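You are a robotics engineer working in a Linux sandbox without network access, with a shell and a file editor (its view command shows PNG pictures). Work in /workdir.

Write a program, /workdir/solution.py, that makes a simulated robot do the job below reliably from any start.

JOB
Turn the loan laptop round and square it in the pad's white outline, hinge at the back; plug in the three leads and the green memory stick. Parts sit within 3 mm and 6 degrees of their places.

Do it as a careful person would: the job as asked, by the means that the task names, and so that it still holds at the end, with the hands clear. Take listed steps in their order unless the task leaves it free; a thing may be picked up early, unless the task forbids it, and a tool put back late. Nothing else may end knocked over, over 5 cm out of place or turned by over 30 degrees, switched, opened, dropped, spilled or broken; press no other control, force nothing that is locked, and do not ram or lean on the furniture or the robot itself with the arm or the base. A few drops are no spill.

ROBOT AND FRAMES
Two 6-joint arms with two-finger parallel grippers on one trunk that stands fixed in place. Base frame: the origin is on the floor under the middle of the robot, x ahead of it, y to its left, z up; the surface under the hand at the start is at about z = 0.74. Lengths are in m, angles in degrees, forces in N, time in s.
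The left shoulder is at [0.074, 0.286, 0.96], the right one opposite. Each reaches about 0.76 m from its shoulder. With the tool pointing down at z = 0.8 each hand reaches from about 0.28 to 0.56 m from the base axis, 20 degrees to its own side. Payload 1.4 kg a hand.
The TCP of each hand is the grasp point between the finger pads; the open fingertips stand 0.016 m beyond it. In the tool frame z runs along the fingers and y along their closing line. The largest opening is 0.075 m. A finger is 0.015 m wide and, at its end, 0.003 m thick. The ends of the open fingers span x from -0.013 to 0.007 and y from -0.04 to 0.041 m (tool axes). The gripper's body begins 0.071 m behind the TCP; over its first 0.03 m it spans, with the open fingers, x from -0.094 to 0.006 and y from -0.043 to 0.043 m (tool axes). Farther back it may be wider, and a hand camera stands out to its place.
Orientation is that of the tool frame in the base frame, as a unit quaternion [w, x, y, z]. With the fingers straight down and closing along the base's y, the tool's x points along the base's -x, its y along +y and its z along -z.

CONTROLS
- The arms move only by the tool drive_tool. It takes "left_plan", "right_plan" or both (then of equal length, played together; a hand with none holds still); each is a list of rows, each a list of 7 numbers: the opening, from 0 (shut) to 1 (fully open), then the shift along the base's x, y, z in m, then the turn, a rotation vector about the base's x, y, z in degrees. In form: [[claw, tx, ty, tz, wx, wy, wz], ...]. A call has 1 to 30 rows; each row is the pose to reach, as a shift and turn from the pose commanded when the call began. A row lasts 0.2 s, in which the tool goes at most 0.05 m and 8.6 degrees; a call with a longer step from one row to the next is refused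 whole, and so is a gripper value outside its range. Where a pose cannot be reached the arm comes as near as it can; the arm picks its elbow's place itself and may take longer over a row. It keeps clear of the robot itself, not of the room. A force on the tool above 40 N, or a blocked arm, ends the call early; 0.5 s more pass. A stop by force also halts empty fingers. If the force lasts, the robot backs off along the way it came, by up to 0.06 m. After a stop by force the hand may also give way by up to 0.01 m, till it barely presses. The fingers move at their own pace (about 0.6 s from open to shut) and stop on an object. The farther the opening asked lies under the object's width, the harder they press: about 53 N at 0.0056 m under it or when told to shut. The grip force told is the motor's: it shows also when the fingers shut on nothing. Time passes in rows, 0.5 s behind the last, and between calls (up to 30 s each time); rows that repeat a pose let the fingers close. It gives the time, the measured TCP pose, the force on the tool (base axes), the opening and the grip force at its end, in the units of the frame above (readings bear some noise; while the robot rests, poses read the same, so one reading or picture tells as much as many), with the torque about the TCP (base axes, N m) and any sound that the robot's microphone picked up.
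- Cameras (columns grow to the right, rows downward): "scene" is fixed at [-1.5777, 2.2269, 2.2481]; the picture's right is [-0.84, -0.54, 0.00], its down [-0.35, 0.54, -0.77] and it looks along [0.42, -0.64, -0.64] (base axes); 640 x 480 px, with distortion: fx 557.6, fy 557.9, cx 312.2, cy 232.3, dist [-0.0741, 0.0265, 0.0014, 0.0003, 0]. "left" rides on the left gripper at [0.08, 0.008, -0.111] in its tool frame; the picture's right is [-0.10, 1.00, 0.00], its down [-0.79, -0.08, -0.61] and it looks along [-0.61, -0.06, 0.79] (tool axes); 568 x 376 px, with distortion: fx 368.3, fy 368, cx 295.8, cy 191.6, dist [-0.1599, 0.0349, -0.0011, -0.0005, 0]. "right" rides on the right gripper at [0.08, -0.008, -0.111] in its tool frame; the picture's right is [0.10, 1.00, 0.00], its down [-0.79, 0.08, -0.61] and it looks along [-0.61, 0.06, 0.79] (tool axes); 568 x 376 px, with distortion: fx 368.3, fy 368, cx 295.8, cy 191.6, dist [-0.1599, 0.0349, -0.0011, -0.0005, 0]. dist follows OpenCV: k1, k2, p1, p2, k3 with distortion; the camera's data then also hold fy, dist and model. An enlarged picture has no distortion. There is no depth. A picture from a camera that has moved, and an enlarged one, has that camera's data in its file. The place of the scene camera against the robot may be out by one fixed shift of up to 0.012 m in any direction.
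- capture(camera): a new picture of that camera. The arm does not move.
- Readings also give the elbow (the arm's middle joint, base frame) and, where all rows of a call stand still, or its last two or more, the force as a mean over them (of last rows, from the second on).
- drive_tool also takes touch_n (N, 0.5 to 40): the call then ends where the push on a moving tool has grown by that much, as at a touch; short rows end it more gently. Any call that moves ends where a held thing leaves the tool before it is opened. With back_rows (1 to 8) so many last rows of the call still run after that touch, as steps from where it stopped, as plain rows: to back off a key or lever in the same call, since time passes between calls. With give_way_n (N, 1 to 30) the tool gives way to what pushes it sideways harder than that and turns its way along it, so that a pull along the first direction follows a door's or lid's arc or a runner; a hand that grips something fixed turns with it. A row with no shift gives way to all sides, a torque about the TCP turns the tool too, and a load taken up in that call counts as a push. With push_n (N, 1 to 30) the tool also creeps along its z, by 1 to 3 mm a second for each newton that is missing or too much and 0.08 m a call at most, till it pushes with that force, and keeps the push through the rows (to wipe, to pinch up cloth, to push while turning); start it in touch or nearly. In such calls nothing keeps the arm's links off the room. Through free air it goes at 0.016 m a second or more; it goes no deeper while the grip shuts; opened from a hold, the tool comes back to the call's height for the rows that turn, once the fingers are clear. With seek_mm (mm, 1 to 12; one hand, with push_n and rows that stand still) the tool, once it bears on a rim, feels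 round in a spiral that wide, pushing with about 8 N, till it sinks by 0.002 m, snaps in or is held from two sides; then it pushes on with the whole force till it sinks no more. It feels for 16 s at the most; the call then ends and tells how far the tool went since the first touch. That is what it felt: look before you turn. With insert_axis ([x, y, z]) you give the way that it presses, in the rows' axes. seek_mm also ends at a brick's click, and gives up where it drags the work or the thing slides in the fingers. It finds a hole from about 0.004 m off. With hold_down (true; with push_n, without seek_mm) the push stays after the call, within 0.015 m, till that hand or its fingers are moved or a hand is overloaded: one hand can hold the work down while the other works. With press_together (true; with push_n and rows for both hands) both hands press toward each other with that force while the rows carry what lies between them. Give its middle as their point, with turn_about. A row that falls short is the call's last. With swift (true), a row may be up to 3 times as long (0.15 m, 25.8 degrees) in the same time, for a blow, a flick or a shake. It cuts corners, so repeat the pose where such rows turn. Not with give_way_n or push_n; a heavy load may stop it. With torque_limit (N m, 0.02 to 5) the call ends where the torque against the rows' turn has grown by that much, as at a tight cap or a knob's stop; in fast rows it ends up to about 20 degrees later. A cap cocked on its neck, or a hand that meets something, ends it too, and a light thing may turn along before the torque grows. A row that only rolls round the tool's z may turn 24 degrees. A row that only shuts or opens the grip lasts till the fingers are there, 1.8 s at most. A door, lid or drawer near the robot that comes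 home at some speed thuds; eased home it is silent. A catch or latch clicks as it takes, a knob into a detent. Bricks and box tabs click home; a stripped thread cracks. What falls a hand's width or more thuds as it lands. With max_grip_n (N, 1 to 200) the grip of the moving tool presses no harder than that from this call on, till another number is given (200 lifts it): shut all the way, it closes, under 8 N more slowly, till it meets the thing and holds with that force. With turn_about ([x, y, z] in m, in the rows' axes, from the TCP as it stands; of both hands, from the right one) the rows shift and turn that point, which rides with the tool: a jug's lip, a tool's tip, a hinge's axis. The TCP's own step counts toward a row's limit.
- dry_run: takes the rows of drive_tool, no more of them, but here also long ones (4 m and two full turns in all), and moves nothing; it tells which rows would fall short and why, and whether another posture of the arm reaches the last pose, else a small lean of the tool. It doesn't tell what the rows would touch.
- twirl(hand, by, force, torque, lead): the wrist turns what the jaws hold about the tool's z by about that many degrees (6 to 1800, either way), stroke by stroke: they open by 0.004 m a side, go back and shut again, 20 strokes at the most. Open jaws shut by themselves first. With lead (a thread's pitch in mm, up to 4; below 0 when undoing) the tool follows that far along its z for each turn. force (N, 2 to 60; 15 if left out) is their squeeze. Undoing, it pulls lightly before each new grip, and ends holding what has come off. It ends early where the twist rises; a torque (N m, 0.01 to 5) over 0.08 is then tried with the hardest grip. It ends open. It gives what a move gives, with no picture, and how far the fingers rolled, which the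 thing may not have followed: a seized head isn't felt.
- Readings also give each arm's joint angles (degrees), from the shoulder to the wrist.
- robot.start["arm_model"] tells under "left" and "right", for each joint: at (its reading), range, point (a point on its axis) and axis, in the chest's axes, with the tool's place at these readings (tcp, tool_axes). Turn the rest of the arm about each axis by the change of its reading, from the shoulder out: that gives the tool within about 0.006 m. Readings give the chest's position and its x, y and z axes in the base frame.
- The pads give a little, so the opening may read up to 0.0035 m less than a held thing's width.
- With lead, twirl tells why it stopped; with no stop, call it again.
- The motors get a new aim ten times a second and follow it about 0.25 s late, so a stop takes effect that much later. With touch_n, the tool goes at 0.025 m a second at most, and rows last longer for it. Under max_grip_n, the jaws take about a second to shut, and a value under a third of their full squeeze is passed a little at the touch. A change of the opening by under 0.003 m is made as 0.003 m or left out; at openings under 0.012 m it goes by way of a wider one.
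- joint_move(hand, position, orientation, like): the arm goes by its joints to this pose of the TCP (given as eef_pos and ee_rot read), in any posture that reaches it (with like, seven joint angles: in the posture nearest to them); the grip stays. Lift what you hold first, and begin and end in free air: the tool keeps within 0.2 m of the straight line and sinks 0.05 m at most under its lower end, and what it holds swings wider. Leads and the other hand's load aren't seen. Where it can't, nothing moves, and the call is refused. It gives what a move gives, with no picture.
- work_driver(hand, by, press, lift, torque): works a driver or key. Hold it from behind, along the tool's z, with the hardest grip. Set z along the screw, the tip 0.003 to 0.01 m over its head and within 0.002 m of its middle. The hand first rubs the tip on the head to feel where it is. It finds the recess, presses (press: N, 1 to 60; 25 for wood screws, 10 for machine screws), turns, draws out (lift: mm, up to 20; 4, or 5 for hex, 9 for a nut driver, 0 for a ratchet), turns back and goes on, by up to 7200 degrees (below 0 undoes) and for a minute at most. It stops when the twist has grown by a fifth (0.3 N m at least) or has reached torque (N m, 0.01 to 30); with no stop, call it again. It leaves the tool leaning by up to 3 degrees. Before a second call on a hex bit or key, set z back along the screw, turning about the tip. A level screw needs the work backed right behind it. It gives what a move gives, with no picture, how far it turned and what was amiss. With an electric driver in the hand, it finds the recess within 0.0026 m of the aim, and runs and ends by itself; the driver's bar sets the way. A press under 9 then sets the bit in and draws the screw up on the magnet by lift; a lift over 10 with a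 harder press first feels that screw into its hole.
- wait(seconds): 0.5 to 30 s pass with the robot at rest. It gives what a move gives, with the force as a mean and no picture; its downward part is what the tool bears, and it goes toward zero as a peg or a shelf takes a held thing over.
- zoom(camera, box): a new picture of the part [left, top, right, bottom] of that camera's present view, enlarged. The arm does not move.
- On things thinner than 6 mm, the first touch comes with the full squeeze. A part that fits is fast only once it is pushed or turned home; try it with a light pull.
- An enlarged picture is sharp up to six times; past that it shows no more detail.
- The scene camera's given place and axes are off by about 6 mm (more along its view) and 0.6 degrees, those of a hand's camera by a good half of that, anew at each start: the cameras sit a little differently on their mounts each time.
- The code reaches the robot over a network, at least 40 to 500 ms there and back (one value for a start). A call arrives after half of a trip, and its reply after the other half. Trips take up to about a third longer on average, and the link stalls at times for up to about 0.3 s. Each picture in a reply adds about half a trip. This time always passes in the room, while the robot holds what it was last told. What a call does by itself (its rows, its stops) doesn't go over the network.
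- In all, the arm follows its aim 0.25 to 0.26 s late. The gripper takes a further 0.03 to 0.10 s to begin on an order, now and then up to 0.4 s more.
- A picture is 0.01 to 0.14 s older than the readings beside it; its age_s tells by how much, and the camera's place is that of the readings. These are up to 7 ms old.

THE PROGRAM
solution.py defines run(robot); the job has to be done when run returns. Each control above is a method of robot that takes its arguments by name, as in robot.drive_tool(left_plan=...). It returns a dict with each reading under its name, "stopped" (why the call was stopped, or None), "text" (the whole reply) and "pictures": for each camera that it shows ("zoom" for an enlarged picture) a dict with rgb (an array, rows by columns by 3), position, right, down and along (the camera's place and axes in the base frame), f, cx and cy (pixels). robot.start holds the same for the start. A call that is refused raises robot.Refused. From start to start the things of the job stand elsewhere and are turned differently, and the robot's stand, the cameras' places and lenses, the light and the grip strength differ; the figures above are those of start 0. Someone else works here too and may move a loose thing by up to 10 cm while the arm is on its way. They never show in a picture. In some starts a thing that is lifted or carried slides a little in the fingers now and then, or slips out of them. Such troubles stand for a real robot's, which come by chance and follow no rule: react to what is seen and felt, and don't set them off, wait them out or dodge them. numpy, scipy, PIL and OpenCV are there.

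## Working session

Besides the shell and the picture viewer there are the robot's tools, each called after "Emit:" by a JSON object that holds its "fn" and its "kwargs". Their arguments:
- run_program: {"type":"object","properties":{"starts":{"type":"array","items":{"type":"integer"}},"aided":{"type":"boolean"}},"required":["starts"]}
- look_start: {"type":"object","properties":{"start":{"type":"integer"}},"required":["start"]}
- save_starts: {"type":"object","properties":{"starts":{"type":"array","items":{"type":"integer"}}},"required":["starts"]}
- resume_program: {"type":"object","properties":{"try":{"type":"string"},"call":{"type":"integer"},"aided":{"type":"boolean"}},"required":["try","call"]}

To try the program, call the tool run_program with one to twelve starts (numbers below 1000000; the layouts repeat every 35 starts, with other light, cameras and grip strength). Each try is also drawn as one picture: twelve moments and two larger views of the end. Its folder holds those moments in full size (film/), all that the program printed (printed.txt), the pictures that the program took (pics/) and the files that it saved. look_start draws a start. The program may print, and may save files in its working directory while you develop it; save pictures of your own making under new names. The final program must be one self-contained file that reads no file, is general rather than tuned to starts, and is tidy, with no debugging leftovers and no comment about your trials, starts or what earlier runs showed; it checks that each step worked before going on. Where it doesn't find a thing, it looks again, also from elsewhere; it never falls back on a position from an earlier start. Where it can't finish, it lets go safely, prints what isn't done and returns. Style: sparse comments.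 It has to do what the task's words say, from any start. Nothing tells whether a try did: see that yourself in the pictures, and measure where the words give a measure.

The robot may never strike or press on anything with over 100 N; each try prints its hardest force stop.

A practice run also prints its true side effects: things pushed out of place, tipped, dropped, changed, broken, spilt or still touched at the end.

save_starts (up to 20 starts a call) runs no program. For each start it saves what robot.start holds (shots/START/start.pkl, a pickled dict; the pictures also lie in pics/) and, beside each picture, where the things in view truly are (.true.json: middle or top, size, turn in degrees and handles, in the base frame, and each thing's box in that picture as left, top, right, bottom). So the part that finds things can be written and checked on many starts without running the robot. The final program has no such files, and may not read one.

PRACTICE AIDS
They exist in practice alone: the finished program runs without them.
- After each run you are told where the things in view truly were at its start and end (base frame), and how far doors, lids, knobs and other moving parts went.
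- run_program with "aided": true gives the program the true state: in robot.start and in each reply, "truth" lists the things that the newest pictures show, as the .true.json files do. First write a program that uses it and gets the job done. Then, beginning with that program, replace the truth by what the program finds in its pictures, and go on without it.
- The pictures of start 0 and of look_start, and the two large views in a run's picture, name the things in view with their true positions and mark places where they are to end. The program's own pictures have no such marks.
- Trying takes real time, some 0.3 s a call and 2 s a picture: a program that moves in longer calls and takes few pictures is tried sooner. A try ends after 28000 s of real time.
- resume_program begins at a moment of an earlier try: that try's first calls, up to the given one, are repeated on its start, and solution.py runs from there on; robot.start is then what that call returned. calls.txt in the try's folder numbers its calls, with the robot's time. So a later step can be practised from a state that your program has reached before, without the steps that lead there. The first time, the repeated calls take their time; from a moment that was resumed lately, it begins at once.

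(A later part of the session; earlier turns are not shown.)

```bash
cd /workdir && cat src/b_view.py src/b_wparts.py
```

```text
PAD_LOW, PAD_HIGH = np.array([-0.18, -0.225]), np.array([0.24, 0.375])
OUTLINE = np.array([0.116, 0.167])
HALF = np.array([0.11, 0.161])
LID, FEET, FILLET = 0.0265, 0.0028, 0.004
TABLE = -0.001


def disk(r):
    return cv2.getStructuringElement(cv2.MORPH_ELLIPSE, (2 * r + 1, 2 * r + 1))


def finger_mask(hand, claw, shape):
    c = claw
    near = [(293 - 93 * c, 148 + 4 * c), (298 - 86 * c, 170), (298 - 86 * c, 376), (150 - 40 * c, 376),
            (195 - 133 * c, 300), (272 - 95 * c, 195)]
    far = [(297 + 96 * c, 148 - 8 * c), (292 + 98 * c, 170), (300 + 112 * c, 376), (420 + 100 * c, 376),
           (402 + 158 * c, 320), (385 + 135 * c, 272 - 17 * c), (315 + 105 * c, 192 - 22 * c)]
    mask = np.zeros(shape, np.uint8)
    for outline in (np.array(near, float), np.array(far, float)):
        if hand == 'right':
            outline[:, 0] = 588 - outline[:, 0]
        cv2.fillPoly(mask, [outline.round().astype(np.int32)], 1)
    mask[318:, int(130 - 130 * c):int(490 + 80 * c)] = 1
    return cv2.dilate(mask, disk(15)) > 0


class View:
    """A hand camera's picture; p and R are the camera's place in the pad's frame."""

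    def __init__(self, picture, arm, whole=None):
        self.arm, self.q = arm, arm.q.copy()
        self.rgb = picture['rgb'].astype(np.float32)
        self.f = np.array([picture['f'], picture.get('fy', picture['f'])])
        self.c = np.array([picture['cx'], picture['cy']])
        self.dist = np.array(picture.get('dist', np.zeros(5)), float)
        tcp, R = arm.chain(arm.q)[:2]
        self.mount = R.T @ (picture['position'] - tcp)
        self.mount_axes = R.T @ rmat(rvec(np.column_stack([picture[k] for k in ('right', 'down', 'along')])))
        self.p, self.R, self.laptop, self.boxes, self.ports = np.zeros(3), np.eye(3), np.zeros(3), [], {}
        shape = self.rgb.shape[:2]
        if whole is None:
            self.free = ~finger_mask(arm.hand, min(1.0, arm.gap / OPENING), shape)
        else:
            grid = np.stack(np.meshgrid(np.arange(shape[1]), np.arange(shape[0])), -1)
            self.free = whole.inside(whole.free, whole.pixels(self.rays(grid)))
        self.free[:3] = self.free[-3:] = self.free[:, :3] = self.free[:, -3:] = False
        self.soft = cv2.GaussianBlur(self.rgb, (0, 0), 1.2) + 1
        self.hue = np.log(self.soft[..., 2] / self.soft[..., 0])
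        lit = self.free & (self.soft[..., 1] > 20)
        self.grey_hue, self.pad_hue = self.hues(self.hue[lit]) if whole is None else (whole.grey_hue, whole.pad_hue)
        self.blue = lit & (self.hue > (self.grey_hue + self.pad_hue) / 2 + 0.04) & (self.hue < self.pad_hue + 0.3)
        self.warm = self.rgb[..., 0] - self.rgb[..., 2] * np.exp(-self.pad_hue)
        self.lum = self.rgb.mean(2)
        self.level = np.median(self.lum[self.blue]) if self.blue.sum() > 500 else 0.5 * np.median(self.lum[lit])
        self.yellow = self.rgb[..., 0] - self.rgb[..., 2] * np.exp(-self.grey_hue)
        self.tint = self.level * np.log((self.rgb[..., 0] + 3) / (self.rgb[..., 2] + 3))

    @staticmethod
    def hues(hue):
        """Blue-to-red ratios (as logarithms) of the grey things and of the pad."""
        split, grey, pad = -0.03, -0.27, 0.21
        for _ in range(4):
            low, high = hue[(hue < split) & (hue > split - 0.45)], hue[(hue > split) & (hue < split + 0.45)]
            if len(low) > 2000:
                grey = np.median(low)
            pad = np.median(high) if len(high) > 2000 else grey + 0.48
            split = np.clip((grey + pad) / 2, -0.2, 0.15)
        return grey, pad

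    def pixels(self, Q):
        z = np.maximum(Q[..., 2], 1e-3)
        x, y = Q[..., 0] / z, Q[..., 1] / z
        k1, k2, p1, p2, k3 = self.dist
        r2 = np.minimum(x * x + y * y, 2.0)
        k = 1 + r2 * (k1 + r2 * (k2 + r2 * k3))
        return np.stack([x * k + 2 * p1 * x * y + p2 * (r2 + 2 * x * x),
                         y * k + p1 * (r2 + 2 * y * y) + 2 * p2 * x * y], -1) * self.f + self.c

    def project(self, P):
        return self.pixels((P - self.p) @ self.R)

    def rays(self, uv):
        d = (np.asarray(uv, float) - self.c) / self.f
        x, y = d[..., 0], d[..., 1]
        k1, k2, p1, p2, k3 = self.dist
        for _ in range(10 if self.dist.any() else 0):
            r2 = x * x + y * y
            k = 1 + r2 * (k1 + r2 * (k2 + r2 * k3))
            x, y = ((d[..., 0] - 2 * p1 * x * y - p2 * (r2 + 2 * x * x)) / k,
                    (d[..., 1] - p1 * (r2 + 2 * y * y) - 2 * p2 * x * y) / k)
        return np.stack([x, y, np.ones_like(x)], -1)

    def behind(self, P, z=0.0):
        """Where the lines of sight through P reach the height z."""
        return self.p + (P - self.p) * ((z - self.p[2]) / np.minimum(P[..., 2] - self.p[2], -1e-3))[..., None]

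    @staticmethod
    def sample(image, uv):
        return map_coordinates(image, [uv[..., 1], uv[..., 0]], order=1, cval=0.0)

    @staticmethod
    def inside(mask, uv):
        u, (h, w) = np.round(uv).astype(int), mask.shape
        ok = (u[..., 0] >= 0) & (u[..., 0] < w) & (u[..., 1] >= 0) & (u[..., 1] < h)
        return ok & mask[u[..., 1].clip(0, h - 1), u[..., 0].clip(0, w - 1)]

    def shows(self, P):
        return self.inside(self.free, self.project(P)) & ((P - self.p) @ self.R[:, 2] > 0.03) & ~self.blocked(P)

    def blocked(self, P):
        return np.any([np.zeros(P.shape[:-1])] + [hidden_by_box(self.p, P, *box) for box in self.boxes], 0)

    def cover(self, a, b, radius):
        """Rule out the part of the picture that a rod from a to b hides."""
        mask = np.zeros(self.free.shape, np.uint8)
        for P in np.linspace(a, b, 12):
            Q = (P - self.p) @ self.R
            if Q[2] > 0.03 and norm(Q[:2]) < 1.6 * Q[2]:
                cv2.circle(mask, tuple(int(u) for u in self.pixels(Q)), int(self.f[0] * radius / Q[2]), 1, -1)
        self.free &= mask == 0
        self.blue &= self.free

    def across(self, P, T, N):
        """Pixels of edge points, the directions along and across the edge, and pixels per metre across."""
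        uv = self.project(P)
        along = unit(self.project(P + 1e-4 * T) - uv)
        normal = along[:, ::-1] * [1, -1]
        scale = ((self.project(P + 1e-4 * N) - uv) * normal).sum(1) / 1e-4
        return uv, along, normal * np.where(scale < 0, -1, 1)[:, None], np.abs(scale)

    def profiles(self, image, uv, along, normal, reach):
        steps = np.arange(-2 * reach - 20, 2 * reach + 21) / 2
        S = uv[:, None] + steps[None, :, None] * normal[:, None]
        return steps, sum(self.sample(image, S + j * along[:, None]) for j in range(-2, 3)) / 5

    def probe(self, P, T, N, image, reach, ridge=False):
        """The strongest falling edge (or bright ridge) across each model point."""
        uv, along, normal, scale = self.across(P, T, N)
        steps, profile = self.profiles(image, uv, along, normal, reach)
        if ridge:
            response, width = np.zeros_like(profile), 0.0018 * scale
            for low, high, sigma in ((-1, 1.6, 2.6), (1.6, 2.6, 4.2), (2.6, 3.8, 6.4), (3.8, np.inf, 9.0)):
                i = (width > low) & (width <= high)
                response[i] = -2 * sigma ** 2 * gaussian_filter1d(profile[i], sigma, order=2, mode='nearest')
        else:
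            response = -5.5 * gaussian_filter1d(profile, 2.2, order=1, mode='nearest')
        offset, strength = peaks(steps, response, reach)
        hit = uv + offset[:, None] * normal
        strength *= self.inside(self.free, hit + 3 * normal) & self.inside(self.free, hit - 3 * normal)
        return hit, normal, scale, strength


def peaks(steps, response, reach):
    """Place and height of each row's best peak within reach; the height is 0 where there is none."""
    weight = np.where(np.abs(steps) <= reach, 1 - 0.4 * (steps / reach) ** 2, 0)
    i, row = (response * weight).argmax(1).clip(1, len(steps) - 2), np.arange(len(response))
    for _ in range(2):
        here = response[row, i]
        i = (i + (response[row, i + 1] > here) * 1 - (response[row, i - 1] > here) * 1).clip(1, len(steps) - 2)
    a, b, c = response[row, i - 1], response[row, i], response[row, i + 1]
    offset = steps[i] + 0.25 * (c - a) / np.maximum(2 * b - a - c, 1e-6)
    found = (b >= a) & (b >= c) & (np.abs(offset) < reach)
    return np.where(found, offset, 0), np.where(found, b, 0)


def best_match(image, template):
    """The score of the template's best place in the image, and that place from the image's middle."""
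    score = cv2.matchTemplate(image.astype(np.float32), template.astype(np.float32), cv2.TM_CCOEFF_NORMED)
    j, i = np.add(np.unravel_index(score[1:-1, 1:-1].argmax(), score[1:-1, 1:-1].shape), 1)
    place = [k - (len(line) - 1) / 2 + (line[k + 1] - line[k - 1]) / max(4 * line[k] - 2 * line[k - 1] - 2 * line[k + 1], 1e-6)
             for k, line in ((i, score[j]), (j, score[:, i]))]
    return score[j, i], np.array(place)


def fingertip_pixel(view):
    """Where the picture shows the tip of the shut fingers against a plain ground, or None."""
    u, v = np.meshgrid(np.arange(-14, 15), np.arange(-6, 17))
    template = np.tanh(np.maximum(0.94 * (np.abs(u) - 4.2 - 0.35 * v), -v))
    x, y = view.pixels((FINGERTIP - view.mount) @ view.mount_axes).astype(int)
    score, place = best_match(view.lum[y - 26:y + 37, x - 34:x + 35], template)
    return place + [x, y] if score > 0.95 and view.arm.gap < 0.001 else None


def edge(a, b, normal, step):
    """Points, tangents and outward normals along a straight edge."""
    a, b = np.array(a, float), np.array(b, float)
    n = max(2, int(norm(b - a) / step))
    return np.stack([a + (b - a) * ((np.arange(n) + 0.5) / n)[:, None], np.tile(unit(b - a), (n, 1)),
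                     np.tile(np.array(normal, float), (n, 1))])


def frame(low, high, margin, step):
    (x0, y0), (x1, y1), m = low, high, margin
    return np.hstack([edge((x0, y0 + m, 0), (x0, y1 - m, 0), -EX, step), edge((x1, y0 + m, 0), (x1, y1 - m, 0), EX, step),
                      edge((x0 + m, y0, 0), (x1 - m, y0, 0), -EY, step), edge((x0 + m, y1, 0), (x1 - m, y1, 0), EY, step)])


PAD_EDGE = frame(PAD_LOW, PAD_HIGH, 0.01, 0.007)
PAD_LINE = frame(-OUTLINE, OUTLINE, 0.012, 0.005)
LABEL_EDGE = frame((-0.09, -0.14), (-0.06, -0.07), 0.003, 0.005) + np.array([LID * EZ, 0 * EZ, 0 * EZ])[:, None]
HINGE_EDGE = edge((0.1046, -0.115, LID - 0.0012), (0.1046, 0.115, LID - 0.0012), EX, 0.007)
RIM, LINE, TOP, HINGE, LABEL, FOOT, PORT = range(7)
WEIGHT = np.array([0.2, 0.2, 0.2, 0.2, 0.2, 0.05, 8.0])


def from_laptop(pose, P):
    return P @ rz(pose[2]).T + [pose[0], pose[1], 0]


def to_laptop(pose, P):
    return (P - [pose[0], pose[1], 0]) @ rz(pose[2])


def on_pad(P, margin=0.0):
    return ((P[..., :2] > PAD_LOW + margin) & (P[..., :2] < PAD_HIGH - margin)).all(-1)


def near_line(view, P, pixels):
    return np.abs((np.abs(P[:, :2]) - OUTLINE).max(1)) < 0.0025 + pixels * norm(P - view.p, axis=1) / view.f[0]


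def hidden_by_box(camera, P, middle, R, half):
    Q = (P - middle) @ R
    d = (camera - middle) @ R - Q
    d[np.abs(d) < 1e-9] = 1e-9
    a, b = (-half - Q) / d, (half - Q) / d
    return np.maximum(np.minimum(a, b).max(-1), 0) < np.maximum(a, b).min(-1)


def laptop_box(pose):
    return np.r_[pose[:2], 0], rz(pose[2]), np.r_[HALF + 0.003, LID]


def laptop_edges(camera):
    """The shut laptop's edges, by kind, for a camera at this place in the laptop's frame."""
    a = np.linspace(0, np.pi / 2, 8)
    section = np.vstack([[0, FEET], np.column_stack([FILLET * (np.cos(a) - 1), LID + FILLET * (np.sin(a) - 1)])])
    edges = [(HINGE, HINGE_EDGE), (LABEL, LABEL_EDGE)]
    for axis, sign in ((0, -1), (0, 1), (1, -1), (1, 1)):
        out, along, span = sign * np.eye(3)[axis], np.eye(3)[1 - axis], HALF[1 - axis] - 0.011
        i = ((HALF[axis] + section[:, 0] - camera @ out) / (camera[2] - section[:, 1])).argmax()
        middle = out * (HALF[axis] + section[i, 0]) + section[i, 1] * EZ
        beside_hinge = (axis, sign) == (0, 1) and i > 0
        for u0, u1 in ((-span, -0.13), (0.13, span)) if beside_hinge else ((-span, span),):
            edges.append((TOP if i else FOOT, edge(middle + u0 * along, middle + u1 * along, out, 0.005)))
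    return edges


def marks_in_view(view, pose):
    """The edges that this view should show: kind, points in their own frame, and in the pad's with their directions."""
    for kind, (P, T, N) in [(RIM, PAD_EDGE), (LINE, PAD_LINE)] + laptop_edges(to_laptop(pose, view.p)):
        W, group = P, (np.abs(N[:, 1]) > 0.5) + 2 * (kind > LINE)
        if kind > LINE:
            W, T, N = from_laptop(pose, P), T @ rz(pose[2]).T, N @ rz(pose[2]).T
        seen = view.shows(W) & (np.abs((unit(np.cross(T, view.p - W)) * N).sum(1)) > 0.27) & (unit(view.p - W)[:, 2] > 0.15)
        if kind <= LINE:
            seen &= ~hidden_by_box(view.p, W, *laptop_box(pose))
        elif kind in (TOP, FOOT):
            ground = view.behind(W)
            seen &= on_pad(ground, 0.008) & ~near_line(view, ground + 0.002 * N, 4)
        yield kind, group[seen], P[seen], W[seen], T[seen], N[seen]


def match_marks(view, pose, reach):
    """Pair the edges with the picture. Groups: the pad's edges across x and y, then the laptop's."""
    parts = []
    for kind, group, P, W, T, N in marks_in_view(view, pose):
        image, least = {RIM: (view.warm, 0.2), LINE: (view.lum, 0.25), TOP: (view.warm, 0.12), FOOT: (view.tint, 0.1),
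                        HINGE: (view.lum, 0.25), LABEL: (view.yellow, 0.2)}[kind]
        hit, normal, scale, strength = view.probe(W, T, -N if kind == RIM else N, image, reach, kind == LINE)
        found = strength > least * view.level
        if kind == LINE:
            aside = (0.003 * scale + 4)[:, None] * normal
            found &= view.inside(view.blue, hit + aside) | view.inside(view.blue, hit - aside)
        elif kind == HINGE:
            found &= view.sample(view.lum, hit + 2 * normal) < 0.65 * view.sample(view.lum, hit - 4 * normal)
            found &= ~view.inside(view.blue, hit - 4 * normal)
        elif kind != LABEL:
            found &= view.inside(view.blue, hit + 4.5 * normal)
        if kind in (TOP, FOOT):
            found &= ~near_line(view, view.behind(view.p + view.rays(hit) @ view.R.T), 2)
        parts.append((P, hit, normal, found, np.full(len(P), kind), group))
    return [np.concatenate(column) for column in zip(*parts)]


def pad_guesses(view, span, tilt):
    """Camera poses round the present one that explain the blue pad and its white line, best first."""
    blue = cv2.morphologyEx(view.blue.astype(np.uint8), cv2.MORPH_OPEN, disk(1))
    _, labels, stats, _ = cv2.connectedComponentsWithStats(blue)
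    blue = (stats[:, 4] > 150)[labels] & (labels > 0)
    if blue.sum() < 2000:
        return []
    full = cv2.morphologyEx(blue.astype(np.uint8), cv2.MORPH_CLOSE, disk(8))
    red = cv2.GaussianBlur(view.rgb[..., 0], (0, 0), 0.8)
    ridge = cv2.morphologyEx(red, cv2.MORPH_TOPHAT, disk(8))
    clear = cv2.erode(view.free.astype(np.uint8), disk(5), borderValue=0) > 0

    def pick(mask, count):
        y, x = np.nonzero(mask)
        return np.column_stack([x, y])[np.linspace(0, len(x) - 1, min(count, len(x))).astype(int)]

    line = pick((full > 0) & (ridge > 0.45 * (red - ridge) + 8) & view.free, 200)
    rim, inner = pick((full > cv2.erode(full, disk(1))) & clear, 300), pick(blue, 200)
    gy, gx = np.gradient(cv2.GaussianBlur(full.astype(np.float32), (0, 0), 2.5))
    out = -unit(np.column_stack([gx[rim[:, 1], rim[:, 0]], gy[rim[:, 1], rim[:, 0]]]))
    rays, cuts, rows = view.rays(np.vstack([line, rim, inner])), np.cumsum([len(line), len(rim)]), np.arange(len(rim))

    def flat(rays, x):
        r, p = rays @ (rmat(x[3:]) @ view.R).T, view.p + x[:3]
        return p[:2] + r[:, :2] * p[2] / np.maximum(-r[:, 2:], 0.05)

    at, aside, beyond = (flat(view.rays(rim + d), np.zeros(6)) for d in (0, out[:, ::-1] * [1, -1], out))
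    normal = unit(aside - at)[:, ::-1] * [1, -1]
    normal *= np.sign((normal * (beyond - at)).sum(1))[:, None]
    axis = np.abs(normal).argmax(1)
    side, square = np.where(normal[rows, axis] > 0, PAD_HIGH[axis], PAD_LOW[axis]), np.abs(normal).max(1) > 0.92

    def misses(x, shift=np.zeros(2)):
        on_line, on_rim, within = (g + shift[..., None, :] for g in np.split(flat(rays, x), cuts))
        d = np.abs(on_line) - OUTLINE
        past = np.maximum(PAD_LOW - on_rim, on_rim - PAD_HIGH)[..., rows, 1 - axis] > 0.03
        return (np.where(d.max(-1) > 0, norm(np.maximum(d, 0), axis=-1), d.max(-1)),
                np.where(square & ~past, on_rim[..., rows, axis] - side, 1.0),
                np.maximum(np.maximum(PAD_LOW - within, within - PAD_HIGH).max(-1), 0))

    def score(d, scale):
        a, b, c = (1 / (1 + (e / scale) ** 2) for e in d)
        return 1.5 * a.sum(-1) + b.sum(-1) + 3 * (c - 1).sum(-1)

    steps = np.arange(-span, span + 1e-6, 0.02)
    shifts = np.stack(np.meshgrid(steps, steps), -1).reshape(-1, 2)
    sigma, guesses = np.array([span, span, 0.012, tilt, tilt, tilt]), []
    for turn in np.vstack([np.zeros(3), tilt * np.eye(3), -tilt * np.eye(3)]):
        scores = score(misses(np.r_[0, 0, 0, turn], shifts), 0.02)
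        for _ in range(2):
            x = np.r_[shifts[scores.argmax()], 0, turn]
            scores[norm(shifts - x[:2], axis=1) < 0.05] = -np.inf
            for scale in (0.025, 0.02, 0.015, 0.01, 0.007, 0.005, 0.004, 0.003):
                r, J = linearise(lambda y: np.concatenate(misses(y)), x, 1e-5)
                w = 0.05 / (1 + (r / scale) ** 2) ** 2 / scale ** 2 * (np.abs(J).max(1) < 50)
                x = x - np.linalg.solve(J.T @ (J * w[:, None]) + np.diag(sigma ** -2), J.T @ (w * r) + x / sigma ** 2)
            guesses.append((score(misses(x), 0.004) - 3 * ((x / sigma)[2:] ** 2).sum(), x))
    best = []
    for _, x in sorted(guesses, key=lambda guess: -guess[0]):
        if all(norm(x[:3] - other[:3]) + 0.4 * norm(x[3:] - other[3:]) > 0.015 for other in best):
            best.append(x)
    return best[:3]


def linearise(function, x, step=1e-6):
    r = function(x)
    return r, np.column_stack([(function(x + step * e) - r) / step for e in np.eye(len(x))])


def laptop_guesses(view):
    """Poses (but for half a turn) at which the laptop would hide what is missing of the blue, best first."""
    cell, n = 0.004, 225
    steps = (np.arange(n) - n // 2) * cell
    middle = (PAD_LOW + PAD_HIGH) / 2
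    P = np.stack(np.broadcast_arrays(middle[0] + steps[None], middle[1] + steps[:, None], LID / 2), -1)
    uv, seen = view.project(P), view.shows(P)
    blue = view.inside(cv2.morphologyEx(view.blue.astype(np.uint8), cv2.MORPH_CLOSE, disk(4)) > 0, uv) & seen
    evidence = ((seen & ~blue & on_pad(view.behind(P), 0.01)) - 1.5 * blue).astype(np.float32)
    found = []
    for angle in np.arange(0, 180, 2.5):
        M = cv2.getRotationMatrix2D((n // 2, n // 2), angle, 1)
        turned = cv2.warpAffine(evidence, M, (n, n))
        inner, outer = (cv2.boxFilter(turned, -1, tuple(int(k) * 2 + 1 for k in (HALF + m) / cell), normalize=False,
                                      borderType=cv2.BORDER_CONSTANT) for m in (0.004, 0.03))
        _, top, _, at = cv2.minMaxLoc(1.5 * inner - 0.5 * outer)
        place = middle + (cv2.invertAffineTransform(M) @ [*at, 1] - n // 2) * cell
        found.append((top, np.r_[place, angle * DEG]))
    best = []
    for top, pose in sorted(found, key=lambda item: -item[0]):
        if top > 300 and all(abs(wrap(2 * (pose[2] - other[2]))) > 20 * DEG for other in best):
            best.append(pose)
    return best[:2]


class Part:
    """A plug or the stick. Its frame: origin in the middle of its body, y toward its metal nose, z up."""

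    LYING = np.array([0.005, 0.005, 0.001, 0.5 * DEG, 0.5 * DEG, 10 * DEG])

    def __init__(self, name, body, nose, fillet, port_x, port_size):
        self.name, self.colour, self.corded = name, name.split()[0], 'lead' in name
        self.half, self.nose, self.fillet = np.array(body) / 2000, nose / 1000, fillet / 1000
        self.port, self.port_size = np.array([port_x / 1000, -HALF[1], 0.0106]), np.array(port_size) / 1000
        self.pose, self.grasp, self.home = None, None, False

    def key(self, view):
        """An image in which this part is brighter than what lies round it."""
        red, green, blue = view.rgb.transpose(2, 0, 1)
        dark = np.minimum(red * np.exp(view.grey_hue) - 2 * blue, -blue)
        return {'black': dark, 'white': blue, 'yellow': view.yellow, 'green': 2 * (green - red)}[self.colour]

    def box(self, pose):
        """A box round the body, the nose and the boot: its middle, axes and half sizes."""
        back = 0.02 * self.corded
        return pose[0] + pose[1][:, 1] * (self.nose - back) / 2, pose[1], self.half + [0.001, (self.nose + back) / 2, 0.001]

    def seat(self, laptop):
        return from_laptop(laptop, self.port - self.half[1] * EY), rz(laptop[2])

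    def silhouette(self, camera, step=0.001):
        """Points, tangents and outward normals of the rounded body's outline, for a camera here in its frame."""
        corners = np.array(list(itertools.product((-1, 1), repeat=3))) * (self.half - self.fillet)
        ahead = unit(-camera)
        side = unit(np.cross(ahead, [0.3, 0.5, -0.2]))
        flat = (corners - camera) @ np.array([side, np.cross(ahead, side)]).T / ((corners - camera) @ ahead)[:, None]
        hull = corners[cv2.convexHull(flat.astype(np.float32) * 1000, returnPoints=False).ravel()]
        following = np.roll(hull, -1, 0)
        normals = unit(np.cross(hull - camera, following - camera))
        normals *= np.sign(normals @ camera)[:, None]
        P, N = [], []
        for a, b, before, normal in zip(hull, following, np.roll(normals, 1, 0), normals):
            bend, run = int(norm(normal - before) * self.fillet / step + 0.7), int(norm(b - a) / step) + 1
            P += [a] * bend + list(np.linspace(a, b, run))
            N += list(unit(np.linspace(before, normal, bend + 2)[1:-1])) + [normal] * run
        N = np.array(N)
        P = np.array(P) + self.fillet * N
        rays = unit(P - camera)
        boot = np.outer(-self.half[1] - np.linspace(0.001, 0.016, 6), EY) - camera
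        keep = ~(self.corded & (norm(np.cross(rays[:, None], boot), axis=-1).min(1) < 0.0052))
        return P[keep], unit(np.cross(N, rays))[keep], N[keep]

    def fit(self, view, pose, sigma, reaches=(0.007, 0.004, 0.002, 0.001, 0.0006), pinched=False):
        """The pose near this one (sigma: shifts and turns in its own axes) whose outline best fits the picture.

        Also gives the share of the outline that was found. Of a pinched part only the ends count.
        """
        image, x, (p0, R0) = self.key(view), np.zeros(6), pose
        least = {'black': 0.1, 'white': 0.045}.get(self.colour, 0.15) * view.level
        moved = lambda y: (p0 + R0 @ y[:3], R0 @ rmat(y[3:]))
        for reach in reaches:
            p, R = moved(x)
            P, T, N = self.silhouette((view.p - p) @ R)
            seen = np.abs(N[:, 0]) < 0.4 if pinched else view.shows(p + P @ R.T)
            if seen.sum() < 6:
                return pose, 0.0
            P, T, N, per_metre = P[seen], T[seen], N[seen], view.f[0] / norm(p - view.p)
            uv, along, normal, _ = view.across(p + P @ R.T, T @ R.T, N @ R.T)
            pixels = max(3, int(round(reach * per_metre)))
            steps, profile = view.profiles(image, uv, along, normal, pixels)
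            blur = max(2.2, 0.0004 * per_metre)
            offset, strength = peaks(steps, -2.5 * blur * gaussian_filter1d(profile, blur, order=1, mode='nearest'), pixels)
            hit, scale = uv + offset[:, None] * normal, reach / 2.5

            def misses(y):
                p, R = moved(y)
                return ((view.project(p + P @ R.T) - hit) * normal).sum(1) / per_metre

            for _ in range(3):
                r, J = linearise(misses, x)
                w = 0.3 * np.minimum(strength / (2 * least), 1) ** 2 / (1 + (r / scale) ** 2) ** 2 / scale ** 2
                x = x - np.linalg.solve(J.T @ (J * w[:, None]) + np.diag(sigma ** -2.0), J.T @ (w * r) + x / sigma ** 2)
        return moved(x), np.mean((strength > least) & (np.abs(r) < max(0.0004, 1 / per_metre)))

    def lying(self, x, y, yaw):
        return np.array([x, y, self.half[2] + (0 if on_pad(np.array([x, y])) else TABLE)]), rz(yaw)

    def coloured(self, view, P):
        """Which of these cells of the desk, a millimetre each, have this part's colour."""
        flat = cv2.remap(view.rgb, view.project(P).astype(np.float32), None, cv2.INTER_LINEAR, None, cv2.BORDER_REPLICATE)
        red, green, blue = cv2.GaussianBlur(flat, (0, 0), 1).transpose(2, 0, 1) + 3
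        hue, verdure = np.log(blue / red) - view.grey_hue, np.log(green / red) - 0.3 * view.grey_hue
        grey = (np.abs(hue) < 0.3) & (verdure < 0.2)
        if self.colour == 'black':
            dark = blue < 0.72 * cv2.morphologyEx(blue, cv2.MORPH_CLOSE, disk(15))
            return grey & (dark | on_pad(P) & (green < 1.2 * view.level))
        if self.colour == 'white':
            return grey & (blue > 1.07 * cv2.morphologyEx(blue, cv2.MORPH_OPEN, disk(15)))
        return (hue < -0.45) & (verdure < 0.2) if self.colour == 'yellow' else (verdure > 0.25) & (green > 1.25 * blue)

    def sightings(self, view, middle, span):
        """Poses within span of middle at which a patch of this part's colour and size lies."""
        steps = np.arange(-span - 0.04, span + 0.04, 0.001)
        P = np.stack(np.broadcast_arrays(middle[0] + steps[None], middle[1] + steps[:, None], self.half[2]), -1)
        seen = view.shows(P) & ~hidden_by_box(view.p, P, *laptop_box(view.laptop))
        mask = cv2.morphologyEx((self.coloured(view, P) & seen).astype(np.uint8), cv2.MORPH_OPEN, disk(4))
        count, labels, stats, _ = cv2.connectedComponentsWithStats(mask)
        for i in range(1, count):
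            if 0.5 < stats[i, 4] / (4e6 * self.half[0] * self.half[1]) < 2.6:
                cells = P[labels == i, :2]
                axis = np.linalg.eigh(np.cov(cells.T))[1][:, 1]
                yaw = wrap(2 * np.arctan2(-axis[0], axis[1])) / 2
                yield from (self.lying(*cells.mean(0), yaw + turn) for turn in (0, np.pi)[:1 + self.corded])

    def contrast(self, view, pose):
        """How much the body, and the boot behind it, stand out from the desk on both sides."""
        image, found = self.key(view), []
        spots = [(y, self.half[2], self.half[0] + 0.009) for y in (-0.008, 0.008)] + [(-0.02, 0, 0.011)] * self.corded
        for y, z, aside in spots:
            P = pose[0] + np.array([[x * aside, y + dy, z * (x == 0)] for x in (0, -1, 1) for dy in (-0.002, 0, 0.002)]) @ pose[1].T
            within, *sides = view.sample(image, view.project(P)).reshape(3, 3).mean(1)
            found += [within - side for side in sides]
        return (np.sort(found)[1] if not self.corded else min(np.sort(found)[1], np.mean(found[-2:]))) / view.level

    def find(self, view, middle, span):
        """Poses at which the part seems to lie in this picture, best first."""
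        fits = [self.fit(view, guess, self.LYING) for guess in self.sightings(view, middle, span)]
        rated = [(share, self.contrast(view, pose), pose) for pose, share in fits]
        rated.sort(key=lambda fit: -0.5 * fit[0] - min(fit[1], 1))
        return [pose for share, contrast, pose in rated if share > 0.3 and contrast > 0.25]

    def port_pixel(self, view):
        """Where the picture shows the middle of this part's empty port, or None."""
        cell, size, laptop = 0.00025, self.port_size / 2, view.laptop
        way = to_laptop(laptop, view.p) - self.port
        if self.home or norm(way) > 0.3 or unit(way)[1] > -0.5:
            return None
        on_face = lambda u, v: from_laptop(laptop, self.port + np.multiply.outer(u, EX) + np.multiply.outer(v, EZ))
        grid = lambda margin: np.meshgrid(*(np.arange(-n, n + 1) * cell for n in ((size + margin) / cell).astype(int)))
        u, v = grid(0.0017)
        rim = np.hypot(u, v) - size[0] if self.colour == 'black' else np.maximum(np.abs(u) - size[0], np.abs(v) - size[1])
        flat = view.sample(view.lum, view.project(on_face(*grid(0.01))))
        score, place = best_match(flat, np.tanh(rim * view.f[0] / norm(way)))
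        du, dv = place * cell
        patch = view.sample(view.lum, view.project(on_face(u + du, v + dv)))
        dark = np.median(patch[rim < 0]) < 0.55 * np.percentile(patch[rim > 0.0005], 10)
        clear = view.shows(on_face(u + du, v + dv)[::len(u) - 1, ::len(u[0]) - 1] - 0.0005 * rz(laptop[2])[:, 1]).all()
        return view.project(on_face(du, dv)) if dark and score > (0.88 if clear else 0.93) else None


def make_parts():
    return [Part('black power lead', (13, 30, 13), 10, 2.5, 82, (6.4, 6.4)),
            Part('yellow network lead', (15, 30, 12), 13, 1.5, 30, (12.9, 9.0)),
            Part('white screen lead', (14, 30, 10), 6.5, 1.5, -22, (9.5, 3.6)),
            Part('green memory stick', (18, 43, 10), 10, 1.8, -74, (13.2, 5.6))]
```

```bash
cd /workdir && cat src/c_world.py src/d_look.py
```

```text
class World:
    """A Kalman filter over the pad's place, the laptop's pose and the errors of both arms and their cameras."""

    ORIGIN, YAW, LAPTOP = slice(0, 3), 3, slice(4, 7)
    PLAY = 0.13 * DEG

    def __init__(self, body):
        per_arm = np.r_[np.array([0.8, 0.8, 0.8, 2.2, 2.2, 2.8]) * DEG, [self.PLAY] * 6,
                        np.array([0.05, 0.05, 0.2, 0.2]) * DEG, [0.0028] * 3, [0.25 * DEG] * 3]
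        self.P = np.diag(np.r_[0.15, 0.15, 0.002, 0.5 * DEG, 0.1, 0.1, 1.0, per_arm, per_arm] ** 2)
        self.x = np.zeros(len(self.P))
        self.x[self.ORIGIN] = 0.42, 0.145, 0.741
        self.at = {body.left: 7, body.right: 7 + len(per_arm)}
        for at in self.at.values():
            self.x[at + 12:at + 16] = np.array([0.03, 0.03, 0.3, 0.3]) * DEG
        self.seen_at = {arm: arm.q.copy() for arm in body.arms}
        self.found, self.parts, self.sighted = False, make_parts(), set()

    @property
    def laptop(self):
        return np.r_[self.x[4:6], wrap(self.x[6])]

    @staticmethod
    def sag(arm, q):
        """How each flex term turns the joints under the arm's own weight."""
        tcp, R, J, P = arm.chain(q)
        masses = ((P[1] + P[2]) / 2, 10), ((P[2] + P[3]) / 2, 8), ((P[3] + P[4]) / 2, 4), (tcp + R @ [0.03, 0, -0.11], 9)
        torque = [sum(weight * np.cross(EZ, p - P[j]) @ J[3:, j] for p, weight in masses[j - 1:]) for j in range(1, 5)]
        return np.vstack([np.zeros(4), np.diag(torque), np.zeros(4)])

    def offsets(self, arm, q):
        x = self.x[self.at[arm]:]
        return x[:6] + x[6:12] + self.sag(arm, q) @ x[12:16]

    def to_pad(self, p):
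        return (p - self.x[self.ORIGIN]) @ rz(self.x[self.YAW])

    def to_base(self, p):
        return p @ rz(self.x[self.YAW]).T + self.x[self.ORIGIN]

    def tool(self, arm, q=None):
        """Where the tool truly is when the joints read q."""
        q = arm.q if q is None else q
        p, R = arm.chain(q + self.offsets(arm, q))[:2]
        return self.to_pad(p), rz(-self.x[self.YAW]) @ R

    def tip(self, arm, q=None):
        p, R = self.tool(arm, q)
        return p + R @ FINGERTIP

    def joints(self, arm, p, R):
        """The readings that put the tool at this pose, and their margin to the limits."""
        q, margin = arm.solve(self.to_base(p), rz(self.x[self.YAW]) @ R)
        q = q - self.offsets(arm, q)
        return q, min(margin, (q - arm.limits[:, 0]).min(), (arm.limits[:, 1] - q).min())

    def reach(self, arm, tip, R):
        """The readings that put the fingertips at this place."""
        q, margin = self.joints(arm, tip - R @ FINGERTIP, R)
        if margin < 0:
            raise Trouble(f"a place is out of the {arm.hand} hand's reach")
        return q

    def place_camera(self, view):
        """Set the view's pose from the state; gives how camera and laptop depend on the state."""
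        arm, at = view.arm, self.at[view.arm]
        tcp, R, J, _ = arm.chain(view.q + self.offsets(arm, view.q))
        lever, back = R @ (view.mount + self.x[at + 16:at + 19]), rz(-self.x[self.YAW])
        view.p, view.R = self.to_pad(tcp + lever), back @ R @ rmat(self.x[at + 19:at + 22]) @ view.mount_axes
        view.laptop = self.laptop
        J = np.vstack([back @ (J[:3] - skew(lever) @ J[3:]), back @ J[3:]])
        H = np.zeros((9, len(self.x)))
        H[:3, :3], H[:6, 3], H[6:, self.LAPTOP] = -back, np.r_[np.cross(view.p, EZ), -EZ], np.eye(3)
        H[:6, at:at + 16] = np.hstack([J, J, J @ self.sag(arm, view.q)])
        H[:3, at + 16:at + 19] = H[3:6, at + 19:at + 22] = back @ R
        return H

    def moved(self, arm):
        """Let the joints' play drift with the way that they have gone since the last picture."""
        keep = 0.97 * np.exp(-norm(arm.q - self.seen_at[arm]) / (25 * DEG))
        i = np.arange(6, 12) + self.at[arm]
        self.x[i] *= keep
        self.P[i] *= keep
        self.P[:, i] *= keep
        self.P[i, i] += (1 - keep ** 2) * self.PLAY ** 2
        self.seen_at[arm] = arm.q.copy()

    def expect_laptop(self, pose, spread):
        """Take the laptop to be at this pose, give or take so many metres."""
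        self.x[self.LAPTOP] = pose
        self.P[self.LAPTOP] = self.P[:, self.LAPTOP] = 0
        self.P[self.LAPTOP, self.LAPTOP] = np.diag([1, 1, 40]) * spread ** 2

    def update(self, misses, sigma):
        """Take in a measurement whose misses should be nought, unless it is far off; tells whether it was taken."""
        def at(x):
            self.x = x
            return np.atleast_1d(misses())

        x = self.x
        r, J = linearise(at, x)
        weight = np.linalg.inv(J @ self.P @ J.T + sigma ** 2 * np.eye(len(r)))
        gain = self.P @ J.T @ weight * (r @ weight @ r < 25)
        self.x, self.P = x - gain @ r, self.P - gain @ J @ self.P
        return gain.any()

    def sight_fingers(self, view):
        """Learn from the fingertips' place in the picture how the camera sits on the hand."""
        pixel, at = fingertip_pixel(view), self.at[view.arm] + 16
        seen = lambda x: view.pixels((FINGERTIP - view.mount - x[:3]) @ rmat(x[3:6]) @ view.mount_axes)
        if pixel is not None and self.update(lambda: seen(self.x[at:]) - pixel, 0.3):
            self.sighted.add(view.arm)

    def align(self, view, start, with_laptop=True):
        """Fit camera and laptop to the picture's edges; gives the new state and how well it fits."""
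        H = self.place_camera(view)
        S = H @ self.P @ H.T + 1e-10 * np.eye(9)
        prior, p0, R0, pose0, x = np.linalg.inv(S), view.p, view.R, self.laptop, np.r_[start, 0, 0, 0]
        info, ports = None, list(view.ports.items()) * with_laptop
        for reach in (14, 14, 10, 6, 4, 3):
            view.p, view.R = p0 + x[:3], rmat(x[3:6]) @ R0
            P, hit, normal, found, kind, group = match_marks(view, pose0 + x[6:], reach)
            for (part, pixel), axis in itertools.product(ports, np.eye(2)):
                P, hit, normal, found, kind, group = (np.append(column, [row], 0) for column, row in zip(
                    (P, hit, normal, found, kind, group), (part.port, pixel, axis, True, PORT, 4)))
            wanted = with_laptop | (kind <= LINE)
            found &= wanted & (np.bincount(group[found], minlength=5) >= [5, 5, 5, 5, 0])[group]

            def misses(y):
                W = np.where(kind[:, None] > LINE, from_laptop(pose0 + y[6:], P), P)
                return ((view.pixels((W - p0 - y[:3]) @ rmat(y[3:6]) @ R0) - hit) * normal).sum(1)

            for _ in range(3):
                r, J = linearise(misses, x)
                scale = reach / 3.5
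                slack = 0 if info is None or reach < 6 else 4 * (J @ np.linalg.inv(info) * J).sum(1)
                w = WEIGHT[kind] * found / (1 + r ** 2 / (scale ** 2 + slack)) ** 2 / min(scale, 1.4) ** 2
                info = J.T @ (J * w[:, None]) + prior
                x = x - np.linalg.solve(info, J.T @ (w * r) + prior @ x)
        good, after, gain = found & (np.abs(r) < 1.6), np.linalg.inv(info), self.P @ H.T @ prior
        hits, due = (np.bincount(group[part], minlength=5) * [1, 1, 1, 1, 8] for part in (good, good | wanted & (kind != FOOT)))
        sound = x @ prior @ x < 70 and (hits + (10 if hits[4] else 4) > 0.6 * due).all() and hits.sum() > 0.7 * due.sum()
        return dict(x=self.x + gain @ x, P=self.P - gain @ (S - after) @ gain.T, sound=sound, pad=hits[:2].sum(),
                    laptop=hits[2:].sum(), score=2 * hits.sum() - due.sum(), both=hits[2:4].min() >= 6 or hits[4] > 16, dbg=(round(x @ prior @ x), hits.tolist(), due.tolist()))

    def spread(self):
        """How unsure the laptop's corners are, in metres."""
        return np.sqrt(np.diag(self.P)[self.LAPTOP] @ [1, 1, 0.03])

    def observe(self, view, other):
        """Take in a picture. Its 'placed' tells whether the pad was made out, its 'sound' whether the laptop was too."""
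        self.moved(view.arm)
        if view.arm not in self.sighted:
            self.sight_fingers(view)
        H = self.place_camera(view)
        tcp, R, _, P = other.chain(other.q)
        for a, b, radius in ((P[2], P[3], 0.05), (P[3], tcp - 0.09 * R[:, 2], 0.07), (tcp - 0.06 * R[:, 2], tcp, 0.04),
                             (tcp + R @ [0.08, 0, -0.11], tcp + R @ [-0.06, 0, -0.09], 0.05)):
            view.cover(self.to_pad(a), self.to_pad(b), radius)
        view.boxes = [part.box(part.pose or part.seat(self.laptop)) for part in self.parts if part.pose or part.home]
        pixels = {part: part.port_pixel(view) for part in self.parts if self.found}
        view.ports = {part: pixel for part, pixel in pixels.items() if pixel is not None}
        starts = [np.zeros(6)]
        if (H @ self.P @ H.T)[3:6, 3:6].trace() > (1.2 * DEG) ** 2:
            starts += pad_guesses(view, 0.03 if self.found else 0.2, 2.5 * DEG)
        self.P[self.LAPTOP, self.LAPTOP] += np.diag([1, 1, 40]) * 0.0003 ** 2
        fit = self.found and self.track(view, starts, True) or self.search(view, starts)
        view.sound = bool(fit)
        fit = fit or self.found and self.track(view, starts, False)
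        view.placed = bool(fit)
        if fit:
            self.x, self.P, self.found = fit['x'], (fit['P'] + fit['P'].T) / 2, True
        self.place_camera(view)

    def track(self, view, starts, with_laptop):
        fit = max((self.align(view, start, with_laptop) for start in starts), key=lambda fit: fit['score'])
        return fit['sound'] and fit['pad'] + fit['laptop'] > (20 if len(starts) == 1 else 70) and fit

    def search(self, view, starts):
        """Look for the laptop anywhere on the pad, and either way round."""
        x, P, fits = self.x.copy(), self.P.copy(), []
        for start in starts:
            self.place_camera(view)
            view.p, view.R = view.p + start[:3], rmat(start[3:]) @ view.R
            for pose in [x[self.LAPTOP]] * self.found + laptop_guesses(view):
                for turn in (0, np.pi):
                    self.expect_laptop(pose + [0, 0, turn], 0.015 if self.found else 0.02)
                    fits.append(self.align(view, start))
        self.x, self.P = x, P
        fits.sort(key=lambda fit: -fit['score'])
        if not (fits and fits[0]['sound'] and fits[0]['both'] and fits[0]['pad'] > 30 and fits[0]['laptop'] > 35):
            return None
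        rivals = [fit['score'] for fit in fits if abs(wrap(fit['x'][6] - fits[0]['x'][6])) > 0.5]
        return max(rivals, default=-np.inf) < fits[0]['score'] - 20 and fits[0]


def facing(heading, tilt=0.0, roll=0.0):
    """Tool axes: the camera looks toward heading, the fingers lean that way by tilt and to its left by roll."""
    return rz(heading) @ about(EX, roll) @ about(EY, -tilt) @ DOWN


class Eyes:
    """Takes pictures and keeps the world up to date with them."""

    REST = np.array([0.24, 0.44, 0.93])
    FIRST_LOOKS = ((0.27, 0.2, 1.0), (0.27, 0.08, 0.97), (0.27, 0.33, 0.98), (0.33, 0.2, 0.97), (0.24, 0.14, 0.93))
    RIGHT_LOOKS = ((0.28, -0.03, 0.93), (0.33, -0.1, 0.92), (0.24, 0.03, 0.91), (0.25, -0.12, 0.95))

    def __init__(self, body, world):
        self.body, self.world = body, world
        self.last = {arm: View(body.robot.start['pictures'][arm.hand], arm) for arm in body.arms}

    def other(self, arm):
        return self.body.right if arm is self.body.left else self.body.left

    def resting(self, arm):
        return arm.solve(self.REST * [1, arm.side, 1], DOWN)[0]

    def look(self, arm):
        view = self.last[arm] = View(self.body.robot.capture(camera=arm.hand)['pictures'][arm.hand], arm)
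        self.world.observe(view, self.other(arm))
        return view

    def close_up(self, view, P, half_width):
        """An enlarged picture round the point P."""
        (h, w), uv = view.lum.shape, view.project(P)
        half = np.clip(half_width * view.f[0] / ((P - view.p) @ view.R[:, 2]), w / 12, w / 4) * np.array([1, h / w])
        middle = np.clip(uv, half, [w, h] - half)
        box = [int(round(u)) for u in np.r_[middle - half, middle + half]]
        zoom = View(self.body.robot.zoom(camera=view.arm.hand, box=box)['pictures']['zoom'], view.arm, view)
        self.world.place_camera(zoom)
        return zoom

    def look_down(self, spot):
        """A picture of this spot of the desk from the right hand, or None if it is out of reach."""
        body, world, arm = self.body, self.world, self.body.right
        way = (world.to_base(spot) - arm.points[0]) * [1, 1, 0]
        R = facing(np.arctan2(way[1], way[0]), np.interp(norm(way), (0.15, 0.55), (-25, 5)) * DEG)
        q, margin = world.joints(arm, spot - 0.27 * R @ unit(np.array([-0.35, 0, 1])) - R @ self.last[arm].mount, R)
        if margin < 2 * DEG or not body.can_go(arm, q):
            return None
        self.travel(arm, q)
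        body.grip(arm, 0, hold=1)
        body.anchor(arm, q)
        return self.look(arm)

    def viewpoints(self, arm):
        """Joint angles from which this hand would see the laptop, best first."""
        world, pose, found = self.world, self.world.laptop, []
        view = copy.copy(self.last[arm])
        view.free = ~finger_mask(arm.hand, arm.claw, view.free.shape)
        away = world.tool(self.other(arm))[0]
        for dx, dy, z, turn, tilt in itertools.product((-0.2, -0.13, -0.06), np.arange(-0.4, 0.41, 0.1),
                                                       (0.16, 0.22), (-0.3, 0.3), (0, -0.35)):
            p = np.array([pose[0] + dx, pose[1] + dy, z])
            R = facing(np.arctan2(-dy, 0.04 - dx) + turn, tilt)
            q, margin = world.joints(arm, p, R)
            base = world.to_base(p)
            if margin < 5 * DEG or base[0] < 0.22 or arm.side * base[1] < -0.12 or norm((p - away)[:2]) < 0.3:
                continue
            view.p, view.R = p + R @ view.mount, R @ view.mount_axes
            worth = np.ones(4)
            for kind, group, _, W, _, _ in marks_in_view(view, pose):
                weight = (0.2 if kind == FOOT else 1) * (0.35 / norm(W - view.p, axis=1)) ** 2
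                worth += np.bincount(group, np.minimum(weight, 1.5), 4)
            found.append((np.array([0.7, 0.7, 1, 1]) @ (1 / worth) + 0.01 * norm(q - arm.q), q))
        return [q for _, q in sorted(found, key=lambda item: item[0])]

    def travel(self, arm, *path, floor=0.06):
        """Go through path, rising first if the fingertips are below floor."""
        p, R = self.world.tool(arm)
        rise = floor - self.world.tip(arm)[2]
        first = [self.world.joints(arm, p + rise * EZ, R)[0]] if rise > 0.005 else []
        self.body.go(arm, *first, *path)

    def rest(self, arm):
        if norm(arm.q - self.resting(arm)) > 10 * DEG:
            self.travel(arm, self.resting(arm))

    def begin(self):
        """Bring both hands to known places and find the pad and the laptop."""
        body, world = self.body, self.world
        for arm in (body.right, body.left):
            body.anchor(arm, self.resting(arm))
            arm.claw = 0.0
        body.play({arm: [arm.aim] for arm in body.arms}, hold=3)
        for p in self.FIRST_LOOKS:
            body.go(body.left, body.left.solve(np.array(p), DOWN)[0])
            if self.look(body.left).sound:
                break
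        else:
            raise Trouble('the pad and the laptop were not found')
        self.rest(body.left)
        corner = world.to_base(np.r_[-OUTLINE, 0])
        for p in np.array(self.RIGHT_LOOKS):
            p[1] += min(corner[1], 0.0)
            body.go(body.right, body.right.solve(p, facing(np.arctan2(corner[1] + 0.06 - p[1], corner[0] + 0.12 - p[0])))[0])
            if self.look(body.right).placed:
                return
        raise Trouble('the right hand could not find the pad')

    def survey(self, arm, spread=0.002):
        """Look from as many places as it takes to be this sure of the laptop."""
        tried = []
        for _ in range(6):
            fresh = [q for q in self.viewpoints(arm) if all(norm(q - old) > 30 * DEG for old in tried)]
            if not fresh:
                break
            tried.append(fresh[0])
            self.travel(arm, fresh[0])
            self.body.anchor(arm, fresh[0])
            sound = self.look(arm).sound
            if sound and self.world.spread() < spread:
                return
            if not sound and len(tried) > 1:
                self.world.expect_laptop(self.world.laptop, 0.015)
        raise Trouble('the laptop could not be seen well enough')
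```

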